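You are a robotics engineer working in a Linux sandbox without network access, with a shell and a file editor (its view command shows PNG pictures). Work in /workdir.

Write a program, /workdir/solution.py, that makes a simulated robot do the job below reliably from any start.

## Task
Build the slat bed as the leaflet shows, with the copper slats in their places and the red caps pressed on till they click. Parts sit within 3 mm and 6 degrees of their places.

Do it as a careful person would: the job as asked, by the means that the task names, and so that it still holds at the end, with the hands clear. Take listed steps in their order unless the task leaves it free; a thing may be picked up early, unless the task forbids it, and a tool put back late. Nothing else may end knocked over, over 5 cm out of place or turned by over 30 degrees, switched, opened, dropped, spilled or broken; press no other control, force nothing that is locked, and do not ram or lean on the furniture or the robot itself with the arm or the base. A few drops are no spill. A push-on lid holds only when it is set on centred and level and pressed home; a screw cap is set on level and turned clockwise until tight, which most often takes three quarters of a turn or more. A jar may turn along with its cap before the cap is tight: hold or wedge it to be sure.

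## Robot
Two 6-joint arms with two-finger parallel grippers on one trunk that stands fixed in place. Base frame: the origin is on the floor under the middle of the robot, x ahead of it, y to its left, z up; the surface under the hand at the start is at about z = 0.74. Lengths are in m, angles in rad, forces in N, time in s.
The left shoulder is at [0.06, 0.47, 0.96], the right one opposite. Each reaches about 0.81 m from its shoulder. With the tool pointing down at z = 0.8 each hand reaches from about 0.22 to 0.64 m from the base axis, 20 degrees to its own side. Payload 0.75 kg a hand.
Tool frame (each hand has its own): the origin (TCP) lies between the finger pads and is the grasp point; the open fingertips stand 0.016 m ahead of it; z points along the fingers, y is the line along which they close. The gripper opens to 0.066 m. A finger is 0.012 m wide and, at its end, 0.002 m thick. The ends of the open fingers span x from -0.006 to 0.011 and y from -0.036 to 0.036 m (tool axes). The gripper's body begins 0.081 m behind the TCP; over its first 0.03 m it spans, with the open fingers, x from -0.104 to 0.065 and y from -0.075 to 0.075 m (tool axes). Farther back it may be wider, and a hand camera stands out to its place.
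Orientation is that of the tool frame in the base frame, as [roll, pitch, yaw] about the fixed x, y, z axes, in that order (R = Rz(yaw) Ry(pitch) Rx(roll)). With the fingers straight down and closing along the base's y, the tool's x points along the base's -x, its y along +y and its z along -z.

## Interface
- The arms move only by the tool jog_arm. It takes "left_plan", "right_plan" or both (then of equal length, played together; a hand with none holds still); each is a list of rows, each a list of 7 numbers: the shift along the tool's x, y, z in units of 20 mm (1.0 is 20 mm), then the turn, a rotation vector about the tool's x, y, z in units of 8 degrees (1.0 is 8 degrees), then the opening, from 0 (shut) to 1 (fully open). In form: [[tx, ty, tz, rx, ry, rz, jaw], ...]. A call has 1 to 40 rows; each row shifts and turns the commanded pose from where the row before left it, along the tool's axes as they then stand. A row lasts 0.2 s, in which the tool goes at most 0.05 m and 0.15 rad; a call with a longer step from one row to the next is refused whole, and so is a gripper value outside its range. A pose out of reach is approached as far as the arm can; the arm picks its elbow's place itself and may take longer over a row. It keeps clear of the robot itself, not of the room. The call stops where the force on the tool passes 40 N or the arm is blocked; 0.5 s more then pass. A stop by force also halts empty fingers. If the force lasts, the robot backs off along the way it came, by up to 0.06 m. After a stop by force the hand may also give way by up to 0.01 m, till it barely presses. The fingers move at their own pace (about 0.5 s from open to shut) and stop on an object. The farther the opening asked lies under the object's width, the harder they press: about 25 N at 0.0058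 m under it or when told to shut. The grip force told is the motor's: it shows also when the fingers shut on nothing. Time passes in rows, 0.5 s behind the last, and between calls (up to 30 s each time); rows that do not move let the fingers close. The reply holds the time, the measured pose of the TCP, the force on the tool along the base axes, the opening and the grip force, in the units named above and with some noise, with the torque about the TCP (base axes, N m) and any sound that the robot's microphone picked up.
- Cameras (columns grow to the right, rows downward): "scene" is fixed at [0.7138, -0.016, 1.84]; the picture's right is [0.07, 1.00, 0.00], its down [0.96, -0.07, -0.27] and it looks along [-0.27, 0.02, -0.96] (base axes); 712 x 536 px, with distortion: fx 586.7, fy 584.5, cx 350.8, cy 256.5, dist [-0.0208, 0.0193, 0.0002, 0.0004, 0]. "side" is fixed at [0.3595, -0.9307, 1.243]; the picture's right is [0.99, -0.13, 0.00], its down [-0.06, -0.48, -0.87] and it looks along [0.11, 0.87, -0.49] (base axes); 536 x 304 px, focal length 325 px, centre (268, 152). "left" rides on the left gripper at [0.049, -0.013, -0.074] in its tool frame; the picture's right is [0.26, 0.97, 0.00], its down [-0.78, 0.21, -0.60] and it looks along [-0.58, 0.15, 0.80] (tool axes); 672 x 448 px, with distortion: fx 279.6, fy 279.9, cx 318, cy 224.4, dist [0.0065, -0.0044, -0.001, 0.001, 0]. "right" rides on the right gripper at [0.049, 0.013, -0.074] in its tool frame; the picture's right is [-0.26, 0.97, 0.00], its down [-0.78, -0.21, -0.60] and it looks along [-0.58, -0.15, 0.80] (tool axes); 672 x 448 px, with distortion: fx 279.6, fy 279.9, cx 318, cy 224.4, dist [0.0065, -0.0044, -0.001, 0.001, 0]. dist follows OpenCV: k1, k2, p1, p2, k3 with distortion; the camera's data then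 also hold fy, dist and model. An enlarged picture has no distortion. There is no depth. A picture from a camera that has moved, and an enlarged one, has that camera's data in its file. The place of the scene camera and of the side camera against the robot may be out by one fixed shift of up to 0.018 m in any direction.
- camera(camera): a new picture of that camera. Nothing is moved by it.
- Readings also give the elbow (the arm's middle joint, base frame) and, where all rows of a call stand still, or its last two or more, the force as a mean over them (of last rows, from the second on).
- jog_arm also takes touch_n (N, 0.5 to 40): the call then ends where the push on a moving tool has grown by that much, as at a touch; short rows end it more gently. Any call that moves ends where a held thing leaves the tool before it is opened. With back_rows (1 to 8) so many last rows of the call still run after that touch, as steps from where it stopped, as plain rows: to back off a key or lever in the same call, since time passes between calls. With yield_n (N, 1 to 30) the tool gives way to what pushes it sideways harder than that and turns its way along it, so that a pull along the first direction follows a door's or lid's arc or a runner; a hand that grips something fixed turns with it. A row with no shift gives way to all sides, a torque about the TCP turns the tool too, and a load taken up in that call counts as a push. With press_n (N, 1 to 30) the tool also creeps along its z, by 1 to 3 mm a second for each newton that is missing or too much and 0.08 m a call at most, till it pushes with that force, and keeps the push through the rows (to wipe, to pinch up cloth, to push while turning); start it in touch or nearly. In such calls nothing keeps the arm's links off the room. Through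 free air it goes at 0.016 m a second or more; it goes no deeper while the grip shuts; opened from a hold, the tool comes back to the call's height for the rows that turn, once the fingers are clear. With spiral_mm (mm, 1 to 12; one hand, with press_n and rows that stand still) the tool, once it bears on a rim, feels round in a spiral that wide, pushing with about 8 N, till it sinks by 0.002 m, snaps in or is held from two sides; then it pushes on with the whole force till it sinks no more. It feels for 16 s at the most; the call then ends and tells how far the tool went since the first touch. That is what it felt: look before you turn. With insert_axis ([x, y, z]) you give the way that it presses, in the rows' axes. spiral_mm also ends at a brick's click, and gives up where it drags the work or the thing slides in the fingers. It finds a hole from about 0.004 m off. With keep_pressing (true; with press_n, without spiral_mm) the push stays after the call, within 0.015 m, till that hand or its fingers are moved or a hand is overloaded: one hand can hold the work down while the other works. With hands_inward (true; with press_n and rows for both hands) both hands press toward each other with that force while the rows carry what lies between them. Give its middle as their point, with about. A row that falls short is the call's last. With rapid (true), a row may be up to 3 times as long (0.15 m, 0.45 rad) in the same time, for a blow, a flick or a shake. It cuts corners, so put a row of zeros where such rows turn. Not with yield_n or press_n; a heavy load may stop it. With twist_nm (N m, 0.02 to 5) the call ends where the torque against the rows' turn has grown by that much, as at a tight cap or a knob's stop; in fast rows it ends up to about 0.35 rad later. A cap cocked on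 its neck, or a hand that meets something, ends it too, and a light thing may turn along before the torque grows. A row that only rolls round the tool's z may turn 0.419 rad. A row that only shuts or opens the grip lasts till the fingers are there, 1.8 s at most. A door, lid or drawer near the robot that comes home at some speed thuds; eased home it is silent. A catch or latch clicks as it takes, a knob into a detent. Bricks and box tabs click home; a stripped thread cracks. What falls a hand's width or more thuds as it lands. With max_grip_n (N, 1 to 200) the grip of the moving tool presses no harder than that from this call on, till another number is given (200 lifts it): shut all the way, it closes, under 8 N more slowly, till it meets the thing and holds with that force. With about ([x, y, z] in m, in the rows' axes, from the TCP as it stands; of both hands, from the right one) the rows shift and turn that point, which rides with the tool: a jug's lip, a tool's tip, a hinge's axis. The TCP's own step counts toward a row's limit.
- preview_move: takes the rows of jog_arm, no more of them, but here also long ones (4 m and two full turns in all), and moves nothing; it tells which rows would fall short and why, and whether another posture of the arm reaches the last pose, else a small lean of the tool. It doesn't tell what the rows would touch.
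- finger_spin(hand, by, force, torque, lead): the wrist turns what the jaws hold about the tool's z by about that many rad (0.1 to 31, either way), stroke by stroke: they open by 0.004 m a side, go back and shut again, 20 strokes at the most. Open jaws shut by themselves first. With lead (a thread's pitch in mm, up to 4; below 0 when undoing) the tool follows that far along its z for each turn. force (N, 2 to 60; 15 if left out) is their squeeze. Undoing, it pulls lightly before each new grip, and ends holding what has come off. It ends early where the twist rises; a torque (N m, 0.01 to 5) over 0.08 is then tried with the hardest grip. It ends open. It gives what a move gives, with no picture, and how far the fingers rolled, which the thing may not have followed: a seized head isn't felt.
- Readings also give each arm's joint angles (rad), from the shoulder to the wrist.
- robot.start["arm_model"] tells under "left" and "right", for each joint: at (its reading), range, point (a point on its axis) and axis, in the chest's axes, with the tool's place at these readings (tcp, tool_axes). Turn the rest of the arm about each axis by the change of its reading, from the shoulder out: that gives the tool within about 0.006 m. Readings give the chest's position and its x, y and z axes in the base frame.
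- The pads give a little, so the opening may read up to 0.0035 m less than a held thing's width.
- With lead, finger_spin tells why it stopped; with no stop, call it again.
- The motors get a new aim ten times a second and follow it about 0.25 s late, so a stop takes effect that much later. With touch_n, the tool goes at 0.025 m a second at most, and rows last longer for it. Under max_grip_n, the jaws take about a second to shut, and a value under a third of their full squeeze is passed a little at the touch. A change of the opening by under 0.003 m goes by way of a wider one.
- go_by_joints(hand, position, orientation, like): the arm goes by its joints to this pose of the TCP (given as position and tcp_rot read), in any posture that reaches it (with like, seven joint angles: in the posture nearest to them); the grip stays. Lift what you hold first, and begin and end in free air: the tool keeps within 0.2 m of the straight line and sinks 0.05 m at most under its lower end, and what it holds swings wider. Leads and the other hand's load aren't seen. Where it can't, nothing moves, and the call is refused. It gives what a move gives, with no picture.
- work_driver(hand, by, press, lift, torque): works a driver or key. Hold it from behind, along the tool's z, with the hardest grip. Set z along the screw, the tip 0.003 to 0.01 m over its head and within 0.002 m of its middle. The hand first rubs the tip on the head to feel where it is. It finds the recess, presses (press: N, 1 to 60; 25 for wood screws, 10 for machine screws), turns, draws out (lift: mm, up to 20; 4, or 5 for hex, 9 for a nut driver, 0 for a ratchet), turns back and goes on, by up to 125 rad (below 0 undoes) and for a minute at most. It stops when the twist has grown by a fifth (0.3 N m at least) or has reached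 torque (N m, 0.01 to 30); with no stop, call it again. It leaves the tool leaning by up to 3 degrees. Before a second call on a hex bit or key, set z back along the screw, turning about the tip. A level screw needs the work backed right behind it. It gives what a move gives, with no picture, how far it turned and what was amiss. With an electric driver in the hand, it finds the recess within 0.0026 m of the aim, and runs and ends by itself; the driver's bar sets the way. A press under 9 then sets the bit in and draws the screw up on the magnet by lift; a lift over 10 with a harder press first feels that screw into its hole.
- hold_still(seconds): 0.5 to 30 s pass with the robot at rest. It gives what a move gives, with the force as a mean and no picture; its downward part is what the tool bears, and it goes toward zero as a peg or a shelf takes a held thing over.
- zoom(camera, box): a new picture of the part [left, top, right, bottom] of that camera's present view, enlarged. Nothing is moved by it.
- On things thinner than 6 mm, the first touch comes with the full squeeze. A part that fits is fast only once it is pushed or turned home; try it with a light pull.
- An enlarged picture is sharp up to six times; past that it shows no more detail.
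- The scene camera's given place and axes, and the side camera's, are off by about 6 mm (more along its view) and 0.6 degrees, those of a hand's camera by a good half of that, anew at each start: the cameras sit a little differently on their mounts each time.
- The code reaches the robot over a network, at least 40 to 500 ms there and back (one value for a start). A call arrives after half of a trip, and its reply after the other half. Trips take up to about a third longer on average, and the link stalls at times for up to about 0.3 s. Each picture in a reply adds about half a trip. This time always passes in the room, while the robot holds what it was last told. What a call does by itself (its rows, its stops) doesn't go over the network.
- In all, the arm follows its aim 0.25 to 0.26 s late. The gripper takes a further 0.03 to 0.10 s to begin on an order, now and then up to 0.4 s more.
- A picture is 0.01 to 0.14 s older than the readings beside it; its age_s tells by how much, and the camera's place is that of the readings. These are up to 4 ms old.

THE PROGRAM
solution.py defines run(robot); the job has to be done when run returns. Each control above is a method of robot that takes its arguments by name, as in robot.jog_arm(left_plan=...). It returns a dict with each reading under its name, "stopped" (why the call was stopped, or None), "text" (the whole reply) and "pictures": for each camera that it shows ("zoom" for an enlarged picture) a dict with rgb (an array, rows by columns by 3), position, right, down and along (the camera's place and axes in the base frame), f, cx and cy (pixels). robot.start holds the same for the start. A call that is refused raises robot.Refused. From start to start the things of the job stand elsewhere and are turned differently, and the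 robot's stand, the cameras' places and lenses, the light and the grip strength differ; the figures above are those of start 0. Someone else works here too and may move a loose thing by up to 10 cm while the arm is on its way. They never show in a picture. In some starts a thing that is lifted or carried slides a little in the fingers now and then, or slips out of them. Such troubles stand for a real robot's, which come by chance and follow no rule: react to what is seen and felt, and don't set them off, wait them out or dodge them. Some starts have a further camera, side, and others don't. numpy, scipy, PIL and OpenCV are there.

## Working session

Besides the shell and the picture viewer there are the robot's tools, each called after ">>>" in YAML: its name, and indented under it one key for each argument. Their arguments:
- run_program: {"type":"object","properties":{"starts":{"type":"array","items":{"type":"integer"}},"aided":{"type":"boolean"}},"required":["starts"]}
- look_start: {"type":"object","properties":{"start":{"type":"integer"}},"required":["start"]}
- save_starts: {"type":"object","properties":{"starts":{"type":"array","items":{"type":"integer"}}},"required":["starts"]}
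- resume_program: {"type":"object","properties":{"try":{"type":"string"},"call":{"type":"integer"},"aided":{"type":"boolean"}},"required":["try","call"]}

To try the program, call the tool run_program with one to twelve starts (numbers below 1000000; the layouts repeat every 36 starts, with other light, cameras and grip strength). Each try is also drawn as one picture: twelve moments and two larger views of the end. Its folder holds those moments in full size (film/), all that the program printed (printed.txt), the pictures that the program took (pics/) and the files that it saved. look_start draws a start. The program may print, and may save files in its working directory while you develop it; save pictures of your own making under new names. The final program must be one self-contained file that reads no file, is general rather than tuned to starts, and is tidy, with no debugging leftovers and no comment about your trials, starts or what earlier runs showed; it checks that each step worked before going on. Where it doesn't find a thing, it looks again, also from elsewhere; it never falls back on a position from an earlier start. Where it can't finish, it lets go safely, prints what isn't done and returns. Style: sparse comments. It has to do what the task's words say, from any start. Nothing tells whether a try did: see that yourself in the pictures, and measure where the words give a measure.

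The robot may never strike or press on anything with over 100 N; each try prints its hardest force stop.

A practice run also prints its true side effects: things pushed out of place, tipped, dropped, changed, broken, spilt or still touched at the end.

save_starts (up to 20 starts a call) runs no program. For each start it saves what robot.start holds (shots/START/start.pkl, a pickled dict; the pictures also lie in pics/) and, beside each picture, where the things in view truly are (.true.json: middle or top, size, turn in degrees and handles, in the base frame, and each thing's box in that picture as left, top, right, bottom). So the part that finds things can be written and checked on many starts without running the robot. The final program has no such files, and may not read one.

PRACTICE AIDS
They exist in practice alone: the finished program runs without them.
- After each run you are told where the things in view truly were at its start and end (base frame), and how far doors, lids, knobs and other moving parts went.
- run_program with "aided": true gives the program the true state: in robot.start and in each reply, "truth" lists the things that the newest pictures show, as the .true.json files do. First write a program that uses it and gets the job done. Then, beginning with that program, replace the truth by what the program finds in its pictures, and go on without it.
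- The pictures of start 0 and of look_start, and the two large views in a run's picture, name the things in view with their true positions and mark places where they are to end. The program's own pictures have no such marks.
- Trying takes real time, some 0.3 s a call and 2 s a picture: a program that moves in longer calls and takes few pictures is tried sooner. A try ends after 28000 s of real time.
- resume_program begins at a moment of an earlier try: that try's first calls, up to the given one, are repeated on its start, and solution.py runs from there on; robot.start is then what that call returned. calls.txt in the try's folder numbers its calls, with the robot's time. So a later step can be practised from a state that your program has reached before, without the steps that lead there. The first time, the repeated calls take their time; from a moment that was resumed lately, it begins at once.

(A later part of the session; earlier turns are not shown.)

```bash
cd /workdir; cat dev/ed.py dev/build.sh dev/wrap.py dev/dry.py dev/lg.sh; grep -n -i "left the\|leaves\|slip\|no longer" runs/02[0-3]*/log.txt | cut -c1-260 | head -20
```

```text
import glob
def sub(a,b,n=1):
    hits=[f for f in sorted(glob.glob('/workdir/src/*.py')) if a in open(f).read()]
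    assert len(hits)==1,(hits,a)
    s=open(hits[0]).read(); assert n!=1 or s.count(a)==1,('twice',a); open(hits[0],'w').write(s.replace(a,b))
def between(a,b,new):
    hits=[f for f in sorted(glob.glob('/workdir/src/*.py')) if a in open(f).read()]
    assert len(hits)==1,(hits,a)
    s=open(hits[0]).read(); i=s.index(a); j=s.index(b,i+1) if b else len(s); open(hits[0],'w').write(s[:i]+new+s[j:])
#!/bin/sh
cd /workdir; cat src/[a-z]_*.py > dev/core.py
import os
os.environ['OMP_NUM_THREADS']=os.environ['OPENBLAS_NUM_THREADS']='1'
import sys,time,pickle,glob,traceback,functools,importlib.util,shutil
import numpy as np, cv2
np.set_printoptions(suppress=True,linewidth=220,precision=1)
shutil.copy('/workdir/dev/core.py','core_used.py') if os.path.basename(os.getcwd())!='workdir' else None
sys.path.insert(0,'/workdir/dev')
import core
from core import *
LOG=None; N=[0]; NOW=[0.0]; FITS=[0]; DEPTH=[0]
def log(*a):
    if a[0]=='  err': print(*a,end='',file=LOG,flush=True)
    else: print(f'\n[{N[0]:4d}]'+' '*DEPTH[0],*a,end='',file=LOG,flush=True)
def fmt(T): return '(%.1f %.1f %.1f | %.1f t%.1f)'%(*(T[:3,3]*1e3),np.degrees(yaw_of(T)),np.degrees(np.arccos(np.clip(abs(T[2,2]),0,1))))
GLOB={k:v for k,v in vars(core).items() if isinstance(v,(Shape,Kind))}
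GLOB.update({k+'.shape':v.shape for k,v in list(GLOB.items()) if isinstance(v,Kind) and v.shape is not FRAME})
IDS={id(v):k for k,v in GLOB.items()}
class P(pickle.Pickler):
    def persistent_id(s,o):
        if isinstance(o,Spy): return 'robot'
        if isinstance(o,np.ndarray) and o.dtype==np.uint8 and o.ndim==3: return ('img',)+o.shape
        return IDS.get(id(o))
class U(pickle.Unpickler):
    robot=None
    def persistent_load(s,k):
        if isinstance(k,tuple): return np.zeros(k[1:],'u1')
        return s.robot if k=='robot' else GLOB[k]
def dump(o,f):
    with open(f,'wb') as h: P(h).dump(o)
def load(f,robot=None):
    u=U(open(f,'rb')); u.robot=robot; return u.load()
class Spy:
    def __init__(s,r): s.r=r; s.start=r.start; s.Refused=r.Refused; s.f=open('calls.pkl','wb'); s.job=None; s.last=r.start
    def __getattr__(s,name):
        def call(**k):
            try: r=getattr(s.r,name)(**k)
            except s.Refused as e:
                N[0]+=1; log('REFUSED',name,e); raise
            N[0]+=1; NOW[0]=r.get('time',NOW[0]); s.last=r
            slim={a:b for a,b in r.items() if a!='pictures'}
            aims={a.side:a.aim.copy() for a in s.job.arms} if s.job else None
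            pickle.dump((N[0],name,k,slim,aims),s.f); s.f.flush()
            if name not in('camera','zoom'):
                sides=[h for h in('left','right') if h+'_plan' in k or k.get('hand')==h]
                snd=' | '.join(l for l in r['text'].split('\n') if not l.startswith(('time','left','right','chest','stopped')))[:120]
                log('.',name[:3],*[f"{h[0]} n{len(k.get(h+'_plan',[]))} F{np.array(r[h+'_force'])} o{r[h+'_opening']*1e3:.1f}" for h in sides],r['stopped'] or '',snd)
            return r
        return call
def overlay(fit,name,tag=''):
    v=fit.view; im=np.ascontiguousarray(v.rgb[...,::-1]); s=2 if BIG else 1
    if s>1: im=cv2.resize(im,None,fx=s,fy=s,interpolation=cv2.INTER_CUBIC)
    keep=fit.world.x.copy()
    for z,col in((np.zeros_like(fit.z),(255,0,255)),(fit.z,(0,255,0))):
        fit.world.x=fit.origin+fit.gain@z
        for k,(thing,pts,*_) in enumerate(getattr(fit,'sets',[])):
            if col[0] and k: continue
            for u in v.pixel(carry(thing.T,pts)):
                if abs(u).max()<5000: cv2.circle(im,tuple(np.round(((u+.5)*s-.5)*16).astype(int).tolist()),10,col if k==0 else (255,255,0),-1,cv2.LINE_AA,4)
    fit.world.x=keep
    cv2.putText(im,tag,(4,im.shape[0]-6),0,.45,(0,255,255),1,cv2.LINE_AA)
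    cv2.imwrite(name,im,[1,88])
BIG=False; GOAL={}; MOVES=[]
def patch():
    oi=Fit.__init__
    def init(s,view,things,*a,**k):
        job=SPY[0].job; FITS[0]+=1; tag=f'f/{N[0]:04d}_{FITS[0]:03d}'
        if SAVE: 
            rgb,lg,maps=view.rgb,view.log,view.maps; view.log=None; view.maps={}
            dump((job,view,things,cv2.imencode('.png',rgb)[1].tobytes()),tag+'.pkl'); view.log,view.maps=lg,maps
        t0=time.time(); before=things[0].T; oi(s,view,things,*a,**k)
        keep=s.world.x.copy(); s.world.x=s.origin+s.gain@s.z; after=things[0].T; s.world.x=keep
        cam=next((a.side for a in job.arms if view.node.parent is a.camera),'scene')
        txt=f'{cam} f{view.f:.0f} '+' '.join(f'{t.name[:2] if i else t.name}:{s.share[t]:.2f}/{s.count[t]}' for i,t in enumerate(things[:6]))+f' z2={s.z@s.z:.0f}'
        log('fit',tag[2:],txt,'d',(after-before)[:3,3]*1e3,fmt(after),'%.1fs'%(time.time()-t0)); overlay(s,tag+'.jpg',txt)
    Fit.__init__=init
    def trace(cls,name,show=None,ck=False):
        f=getattr(cls,name,None)
        if f is None: return
        @functools.wraps(f)
        def g(s,*a,**k):
            SPY[0].job=s
            if ck: dump(s,f'ck_{NOW[0]:.2f}.pkl'); log('CK',f'{NOW[0]:.2f}')
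            log(name,*[getattr(x,'side',None) or getattr(x,'name',None) or (fmt(x) if getattr(x,'shape',0)==(4,4) else '') for x in a]); DEPTH[0]+=1
            try:
                r=f(s,*a,**k)
                if show: log('->',name,show(s,r,*a))
                return r
            except Trouble as e:
                if not hasattr(e,'told'): e.told=1; log('TROUBLE',e); print(f'[{N[0]}] T:',str(e)[:90])
                raise
            finally: DEPTH[0]-=1
        setattr(cls,name,g)
    for n in 'survey calibrate poise take release watch insert set_down clear_away relay press slide grasp find locate recover'.split(): trace(Job,n)
    trace(Job,'place_frame'); trace(Job,'fit'); trace(Job,'fasten',lambda s,r,c,g:(s.clicked,s.offsets(c,g).mean(0)*1e3))
    trace(Job,'frame_goal',lambda s,r:r is not None and fmt(s.frame.T)+fmt(r))
    trace(Job,'route',lambda s,r,*a:r and [(l.arm.side,l.end.grip,'%.1f'%l.end.cost) for l in r])
    trace(Job,'inspect',lambda s,r,arm,p,*a:fmt(inv(s.frame.T)@p.T)+' doubt %.2f'%(1e3*doubt(p.node,s.frame.node,p.box())))
    om=Arm.miss
    def miss(s,T,marks):
        r=om(s,T,marks); log('miss',(carry(s.T,marks)-carry(T,marks)).mean(0)*1e3,np.array(r)*1e3); return r
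    Arm.miss=miss
    ol=Arm.lead
    def lead(s,postures):
        if len(postures): GOAL[s.side]=(postures[-1],s.q,s.held.name if s.held else '',sys._getframe(2).f_code.co_name)
        return ol(s,postures)
    Arm.lead=lead
    osend=Cell.send
    def send(s,aims,*a,**k):
        osend(s,aims,*a,**k)
        for arm in aims:
            g=GOAL.pop(arm.side,None)
            if g:
                MOVES.append((N[0],arm.side,*g,arm.q,arm.aim)); log('  err',(links(arm.q)[2]-links(g[0])[2])[:3,3]*1e3)
    Cell.send=send
SPY=[None]; SAVE=True
def run(robot,main=None):
    global LOG
    LOG=open('log.txt','w'); os.makedirs('f',exist_ok=True); patch(); spy=SPY[0]=Spy(robot); t0=time.time()
    try:
        if robot.start.get('time',1)>0:
            f=open('/workdir/dev/resume.txt').read().strip(); log('resume',f); NOW[0]=float(f.split('ck_')[1][:-4])
            job=load(f,spy); job.__dict__.setdefault('part',None); [t.__dict__.setdefault('homes',[]) for t in job.things]; spy.job=job
            N[0]=int([l for l in open(os.path.dirname(f)+'/log.txt') if f"CK {NOW[0]:.2f}" in l][0][1:5])
        else: job=Job(spy); spy.job=job
        (main or Job.build)(job)
    except Exception as e:
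        log(traceback.format_exc()); print('EXC',repr(e)[:200],traceback.extract_tb(e.__traceback__)[-1][1:3])
    job=spy.job
    if job:
        dump(job,'end.pkl'); pickle.dump(MOVES,open('moves.pkl','wb'))
        for t in job.things: log('end',t.name,fmt(t.T),fmt(inv(job.frame.T)@t.T) if t.seat is not None else '')
        print('calls',N[0],'sim %.0fs'%NOW[0],'real %.0fs'%(time.time()-t0),'todo',len(job.todo))
"""Kinematic dry run of the whole job on the saved layouts: planning only."""
import os
os.environ['OMP_NUM_THREADS']=os.environ['OPENBLAS_NUM_THREADS']='1'
import traceback,sys,pickle,time,collections; sys.path.insert(0,'/workdir/dev')
from core import *; import core; from lay import layout
np.set_printoptions(suppress=True,linewidth=220,precision=1)
def fmt(T): return '(%.0f %.0f %.0f)'%(*(T[:2,3]*1e3),np.degrees(yaw_of(T)))
class R:
    class Refused(Exception): pass
class Dry(Job):
    def __init__(s,n,jitter=0):
        r=R(); r.start=pickle.load(open(f'/workdir/shots/{n}/start.pkl','rb')); super().__init__(r)
        s.n=n; s.rows=0; s.notes=[]; s.costs=[]; s.hits=collections.Counter(); s.check=True; s.thick=0
        rng=np.random.default_rng(n+100*jitter)
        if jitter:
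            for a in s.arms: s.world.x[a.joints.slots]=rng.normal(size=6)*[.005,.008,.008,.02,.04,.04]; s.world.x[a.base.slots]=rng.normal(size=6)*spread(4,.3)
    def survey(s):
        L=layout(s.n); v=View(s.pictures['scene'],s.scene); s.edge=Chart(v,0).table_edge(); s.adrift=False
        P=lambda a:flat(a[0],a[1],TABLE,np.radians(a[2]))
        c1=max(L['slat comb'],key=lambda a:a[1]); S=np.array(L['steel slat']+L['copper slat'])
        s.frame=s.add('frame',FRAME,P(L['slat frame'][0]),ROUGH)
        s.tray=s.add('tray',TRAY,P(c1)@flat(0,-.1075,0),ROUGH); s.rack=s.add('rack',RACK,P((*S[:,:2].mean(0),S[0,2])),ROUGH)
        for y in TRAY_COMBS: s.add('comb',COMB.shape,seat(0,y,HOLDER_FLOOR),IN_HOLDER,COMB,s.tray.node)
        for i,y in enumerate(NOTCHES): s.add('copper slat' if i>5 else 'steel slat',SLAT.shape,seat(0,y,HOLDER_FLOOR),IN_HOLDER,SLAT,s.rack.node)
        far=max(t.box()[:,0].max() for t in (s.frame,s.tray,s.rack)); s.bounds=[(BACKDROP,flat(far+.04,0,TABLE))]
        s.add('pan',PAN.shape,s.grounded(P(L['slag pan'][0])),ROUGH,PAN)
        for f in L['fence']: s.add('fence',FENCE.shape,s.grounded(P(f)),ROUGH,FENCE)
        caps=list(pickle.load(open('/workdir/dev/caps.pkl','rb'))[s.n]); s.edge=min([.225,.275,.325,.375],key=lambda e:abs(e-s.edge))
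        for i in range(4-len(caps)): caps.append(s.grounded(s.tray.T@flat(-.1+.06*i,-.18,0))); s.notes.append('fakecap')
        for T in caps:
            T=flat(*T[:3,3],yaw_of(s.tray.T)); L=inv(s.tray.T)@T
            if T[2,3]<TABLE+.001:
                for k in (0,1):
                    if abs(L[1-k,3])<TRAY.high[1-k] and abs(L[k,3])<TRAY.high[k]+.009: L[k,3]=np.sign(L[k,3])*(TRAY.high[k]+.009)
            s.add('cap',CAP.shape,s.tray.T@L,ROUGH,CAP)
        for a in s.arms: a.joints.q=a.rest; a.aim_at(a.rest)
    def shoot(s,*a,**k): return None
    def match(s,*a,**k): return True
    def jump(s,arm,q): arm.joints.q=q
    def inspect(s,*a): pass
    def send(s,aims,wait=0,**k):
        for arm,a in aims.items():
            if len(a): arm.joints.q=a[-1]+trail(a[-1]).mean(0); arm.aim_at(a[-1])
        s.clicked=True
    def move(s,arm,postures,opening=None,**k):
        if opening is not None: arm.asked=opening; arm.opening=opening or s.thick*MM
        s.rows+=len(postures)+5; s.clicked=True
        who=sys._getframe(1).f_code.co_name
        if s.check and who in('travel',):
            for q in postures[::2]:
                B=arm.bodies(q,loaded=False)
                for t in s.things:
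                    if t is not arm.held and t is not s.part and gap(B,[t.body],.001)<0: s.hits[t.name+':'+sys._getframe(2).f_code.co_name+str(len(s.todo))]+=1
        if len(postures): arm.joints.q=postures[-1]; arm.aim_at(postures[-1])
    def grasp(s,arm,thing,kind,grip): s.thick=kind.thickness; super().grasp(arm,thing,kind,grip)
    def relay(s,cap,goal):
        cap=super().relay(cap,goal); s.notes.append('Rpin' if cap.node.parent else 'Rtab'); return cap
    def route(s,part,goal,start=None):
        r=super().route(part,goal,start)
        if r and start is None: s.costs.append((part.name.split()[-1][:2],len(r),r[-1].end.cost))
        return r
    def slide(s,goal):
        team=s.sliding_grips(goal); s.notes.append(f"slide{len(team)} {fmt(s.frame.T)}>{fmt(goal)}"); start=s.frame.T
        for arm,_,tool in team: s.poise(arm,s.frame,inv(start)@tool); arm.busy=True
        s.frame.node.reset(goal,ROUGH)
        for arm,_,tool in team: arm.joints.q=arm.need(goal@inv(start)@tool); arm.opening=.022; s.move(arm,s.rise(arm)); arm.busy=False
    def recover(s): raise Stop()
    def attempt(s,action,*args):
        try: return action(*args)
        except Trouble as e: raise Stop(f'{e} @{len(s.todo)} '+'<'.join(f.name for f in traceback.extract_tb(e.__traceback__)[:0:-1]))
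class Stop(Exception): pass
def one(n,jitter=0):
    j=Dry(n,jitter); t=time.time(); res='ok'
    try: j.build()
    except (Stop,Trouble) as e: res='FAIL '+str(e)
    worst={}
    for k,l,c in j.costs: worst[k]=max(worst.get(k,0),c)
    near=j.frame.box()[:,0].min()-j.edge
    return f"{n:2d} {res} {' '.join(j.notes)} edge{near*1e3:+.0f} ho{sum(l>1 for _,l,_ in j.costs)} "+' '.join(f'{k}{c:.1f}' for k,c in worst.items())+f" rows{j.rows} {dict(j.hits) or ''} {time.time()-t:.0f}s",j
def line(a): return one(*a)[0]
if __name__=='__main__':
    jit=int(os.environ.get('J',0))
    with multiprocessing.Pool(2) as p:
        for l in p.imap(line,[(n,jit) for n in (list(map(int,sys.argv[1:])) or range(36))]): print(l,flush=True)
#!/bin/sh
# lg.sh run from to : log lines of calls from..to
awk -v a=$2 -v b=$3 '/Traceback/{exit} /^\[/{n=substr($0,2,4)+0; if(n>=a&&n<=b) print}' /workdir/runs/$1/log.txt | grep -v "${4:-^$}" | sed 's/  */ /g' | cut -c1-180
runs/021_start3/log.txt:146:[  87]   . jog r n28 F[0.4 0.2 3.2] o0.0 stopped in row 9 (right hand): the held thing left the tool; the commanded pose is now the measured one 
runs/021_start3/log.txt:147:[  87]   TROUBLE stopped in row 9 (right hand): the held thing left the tool; the commanded pose is now the measured one
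runs/021_start3/log.txt:179:core.Trouble: stopped in row 9 (right hand): the held thing left the tool; the commanded pose is now the measured one
runs/023_start40/log.txt:472:[ 251]   . jog l n31 F[6.4 0.  1.5] o0.0 stopped in row 12 (left hand): the held thing left the tool; the commanded pose is now the measured one 
runs/023_start40/log.txt:473:[ 251]   TROUBLE stopped in row 12 (left hand): the held thing left the tool; the commanded pose is now the measured one
runs/023_start58/log.txt:541:[ 273]  . jog l n32 F[ 7.  -3.2  2. ] o0.0 stopped in row 9 (left hand): the held thing left the tool; the commanded pose is now the measured one 
runs/023_start58/log.txt:542:[ 273]  TROUBLE stopped in row 9 (left hand): the held thing left the tool; the commanded pose is now the measured one
```

```bash
cd /workdir; for r in 021_start3:87 023_start40:251 023_start58:273; do R=${r%:*}; n=${r#*:}; echo == $R; grep -c "] take" runs/$R/log.txt; grep -n "\] *take" runs/$R/log.txt | head -12 | cut -c1-80 | tr '\n' ';'; echo; sh dev/lg.sh $R $((n-3)) $((n+12)) 'miss'; done; ls runs/023_start40 | head -30; cat runs/023_start40/printed.txt | head -20
```

```text
== 021_start3
0
101:[  63]  take right pan (543.0 -534.3 766.0 | -179.3 t0.0);137:[  82]  take right comb (486.7 -308.8 783.1 | -179.2 t10.1);
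[ 84] fit 0084_037 right f280 comb:0.72/188 tr:0.75/166 co:0.67/198 z2=3 d [-0.2 0. -0.1] (485.4 -309.0 749.1 | 0.7 t0.5) 0.1s
[ 84] grasp right comb comb (1.2 0.0 34.0 | 180.0 t10.0)
[ 85] . jog r n14 F[-6.5 -3.5 2.6] o20.3 err [-0.4 0.1 0.5]
[ 86] . jog r n4 F[-6.6 -2.6 4.3] o3.9 
[ 86] insert right comb (-0.0 54.0 9.1 | -0.0 t0.0)
[ 87] . jog r n28 F[0.4 0.2 3.2] o0.0 stopped in row 9 (right hand): the held thing left the tool; the commanded pose is now the measured one 
[ 87] TROUBLE stopped in row 9 (right hand): the held thing left the tool; the commanded pose is now the measured one
== 023_start40
0
107:[  67]  take right pan (0.0 0.0 0.0 | -0.0 t0.0) ;301:[ 156]  take right comb (0.0 0.0 0.0 | 180.0 t0.0) ;312:[ 162]  take left comb (0.0 0.0 0.0 | 180.0 t0.0) ;373:[ 198]  take right comb (0.0 0.0 0.0 | -0.0 t0.0) ;415:[ 220]  take left copper slat (0.0 0.0 0.0 | 0.0 t0.0) ;463:[ 246]  take left copper slat (0.0 0.0 0.0 | 0.0 t0.0) ;490:[ 260]  take left copper slat (0.0 0.0 0.0 | 0.0 t0.0) ;
[ 248] fit 0248_176 left f280 copper slat:0.69/116 ra:0.62/83 co:0.77/124 z2=4 d [-0.5 0.3 -0. ] (584.4 436.8 748.9 | -18.7 t0.1) 0.1s
[ 248] grasp left copper slat slat (3.0 -0.0 34.5 | -180.0 t0.0)
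[ 249] . jog l n14 F[ 2.3 -0.6 1.6] o15.8 err [1.5 1.6 0.5]
[ 250] . jog l n4 F[ 3.2 -0.6 5.6] o2.8 
[ 250] insert left copper slat (-13.0 0.0 29.6 | -90.0 t0.0)
[ 251] . jog l n31 F[6.4 0. 1.5] o0.0 stopped in row 12 (left hand): the held thing left the tool; the commanded pose is now the measured one 
[ 251] TROUBLE stopped in row 12 (left hand): the held thing left the tool; the commanded pose is now the measured one
[ 251] recover
[ 252] . jog l n4 F[-2.8 -0.4 -1.3] o6.0 err [175.6 351.7 54.1]
[ 253] . jog r n40 F[ 2. -7.6 1.6] o65.8 
[ 254] . jog r n7 F[ 0.4 -8. 2.6] o65.8 err [-2.3 0.8 -4.9]
[ 255] . jog l n33 F[2.6 7.7 2.2] o66.0 err [-2.2 -1.1 -1.8]
[ 256] . go_ l n0 F[-0.9 -3.7 -1.8] o66.0 
[ 257] . go_ r n0 F[-0.4 2.6 -2.2] o65.8 
[ 258] fit 0258_177 scene f1867 frame:0.84/567 co:0.72/244 co:0.81/244 co:0.85/122 pa:0.72/291 z2=1 d [-0. -0. 0.] (426.2 73.6 738.5 | -10.3 t0.9) 0.1s
[ 259] fit 0259_178 scene f2080 rack:0.77/312 st:0.86/129 st:0.90/127 st:0.90/126 st:0.89/126 st:0.86/126 z2=4 d [0. 0. 0.] (563.9 375.0 740.1 | -18.9 t0.0) 0.1s
[ 260] fit 0260_179 scene f4350 copper slat:0.35/187 z2=7 d [-7.4 -0.5 -0. ] (577.6 423.1 745.0 | -19.3 t0.0) 0.2s
[ 260] fit 0260_180 scene f4350 copper slat:0.82/75 z2=27 d [10.9 27.6 0.1] (595.9 451.1 745.1 | -19.4 t0.0) 0.1s
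[ 260] fit copper slat
[ 260] route copper slat (410.7 64.2 767.9 | 79.2 t0.9)
[ 260] -> route None
[ 260] route copper slat (410.7 64.2 767.9 | 79.2 t0.9)
[ 260] -> route [('left', 33, '0.0')]
[ 260] take left copper slat (0.0 0.0 0.0 | 0.0 t0.0) 
[ 260] poise left copper slat (3.0 0.0 34.5 | -180.0 t0.0)
[ 261] . jog l n32 F[-11.8 0.5 -0.1] o66.0 err [0.6 0.1 0.4]
[ 262] fit 0262_181 left f280 copper slat:0.62/114 ra:0.56/110 co:0.79/123 z2=8 d [0.8 0.8 0. ] (594.9 449.0 749.0 | -19.2 t0.1) 0.1s
[ 262] fit 0262_182 left f280 copper slat:0.77/79 ra:0.55/112 co:0.79/121 z2=5 d [0.6 3.9 0.2] (594.7 452.0 749.2 | -19.2 t0.2) 0.0s
[ 262] grasp left copper slat slat (3.0 0.0 34.5 | -180.0 t0.0)
[ 263] . jog l n14 F[-4.9 -2.1 9.8] o16.2 err [ 0.7 -7.1 7.2]
[ 263] TROUBLE the fingers do not get down to the copper slat
[ 263] recover
== 023_start58
0
106:[  67]  take right pan (0.0 0.0 0.0 | 0.0 t0.0) ;144:[  86]  take right comb (0.0 0.0 0.0 | 0.0 t0.0) ;182:[ 103]  take right comb (0.0 0.0 0.0 | 0.0 t0.0) ;233:[ 126]  take left copper slat (0.0 0.0 0.0 | 0.0 t0.0) ;270:[ 146]  take left copper slat (0.0 0.0 0.0 | -0.0 t0.0) ;279:[ 151]  take right copper slat (0.0 0.0 0.0 | 0.0 t0.0) ;321:[ 170]  take left copper slat (0.0 0.0 0.0 | -0.0 t0.0) ;330:[ 175]  take right copper slat (0.0 0.0 0.0 | 0.0 t0.0) ;372:[ 194]  take left copper slat (0.0 0.0 0.0 | -0.0 t0.0) ;381:[ 199]  take right copper slat (0.0 0.0 0.0 | 0.0 t0.0) ;421:[ 218]  take left steel slat (0.0 0.0 0.0 | 0.0 t0.0) ;456:[ 235]  take left steel slat (0.0 0.0 0.0 | 0.0 t0.0) ;
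[ 270] fit 0270_151 left f280 steel slat:0.70/102 ra:0.73/171 st:0.83/109 z2=4 d [-0.9 0.2 -0. ] (505.2 230.5 749.0 | -14.3 t0.3) 0.1s
[ 270] grasp left steel slat slat (44.7 -0.0 34.8 | 180.0 t10.0)
[ 271] . jog l n14 F[-1.2 0.1 3. ] o15.4 err [0.5 0.5 0.4]
[ 272] . jog l n4 F[11.2 -4.9 7. ] o2.5 
[ 273] . jog l n32 F[ 7. -3.2 2. ] o0.0 stopped in row 9 (left hand): the held thing left the tool; the commanded pose is now the measured one 
[ 273] TROUBLE stopped in row 9 (left hand): the held thing left the tool; the commanded pose is now the measured one
[ 273] recover
[ 274] . jog l n4 F[ 8.2 -3.8 1.7] o6.2 err [160.3 93.7 -18.8]
[ 275] . jog r n40 F[-2.2 5.5 -3.2] o65.8 
[ 276] . jog r n14 F[-0.1 5.7 -3.5] o65.8 err [ 0.5 1.2 -4. ]
[ 277] . jog l n39 F[1.2 7.2 2.3] o66.1 err [-1.2 0.3 -6. ]
[ 278] . go_ l n0 F[-0.4 -2.8 -3. ] o66.1 
[ 279] . go_ r n0 F[-0.4 -1.1 2.1] o65.8 
[ 280] fit 0280_152 scene f1384 frame:0.89/577 co:0.83/151 co:0.87/159 st:0.87/119 st:0.87/119 st:0.91/117 z2=4 d [ 0. -0. 0.] (445.7 -103.0 740.3 | -13.6 t0.0) 0.1s
[ 281] fit 0281_153 scene f1732 rack:0.73/340 st:0.91/141 st:0.90/141 z2=1 d [ 0. 0. -0.] (515.5 268.4 740.0 | -14.4 t0.0) 0.0s
[ 282] fit 0282_154 scene f2890 steel slat:0.80/179 z2=1 d [1.4 1.1 0.1] (508.6 230.6 745.1 | -14.1 t0.0) 0.1s
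[ 282] fit steel slat
[ 282] route steel slat (482.7 -112.9 769.9 | 76.3 t0.0)
[ 282] -> route None
[ 282] route steel slat (482.7 -112.9 769.9 | 76.3 t0.0)
[ 282] -> route [('left', 62, '0.2'), ('right', 60, '1.2')]
[ 282] take left steel slat (0.0 0.0 0.0 | 0.0 t0.0) 
[ 282] poise left steel slat (44.7 0.0 34.8 | -180.0 t10.0)
[ 283] . jog l n39 F[-10.8 3.9 0.3] o66.1 err [0.6 0.8 0.6]
[ 284] fit 0284_155 left f280 steel slat:0.82/98 ra:0.71/168 st:0.70/106 z2=3 d [-0.7 0.2 -0. ] (511.1 254.9 748.9 | -14.3 t0.2) 0.1s
[ 284] grasp left steel slat slat (44.7 0.0 34.8 | -180.0 t10.0)
[ 285] . jog l n14 F[1.5 0.2 2.9] o16.0 err [1.3 0.1 0.8]
calls.pkl
calls.txt
core_used.py
end.pkl
f
film
film.png
log.txt
moves.pkl
pics
printed.txt
solution.py
[138] T: the pan does not go in
[251] T: stopped in row 12 (left hand): the held thing left the tool; the commanded pose is now the
[263] T: the fingers do not get down to the copper slat
[269] T: no way to take the copper slat to its place
[272] T: no way to take the copper slat to its place
[275] T: no way to take the copper slat to its place
[278] T: no way to take the copper slat to its place
[281] T: no way to take the copper slat to its place
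EXC Trouble('no way to take the copper slat to its place') (1640, 'fit')
calls 281 sim 604s real 900s todo 15
```

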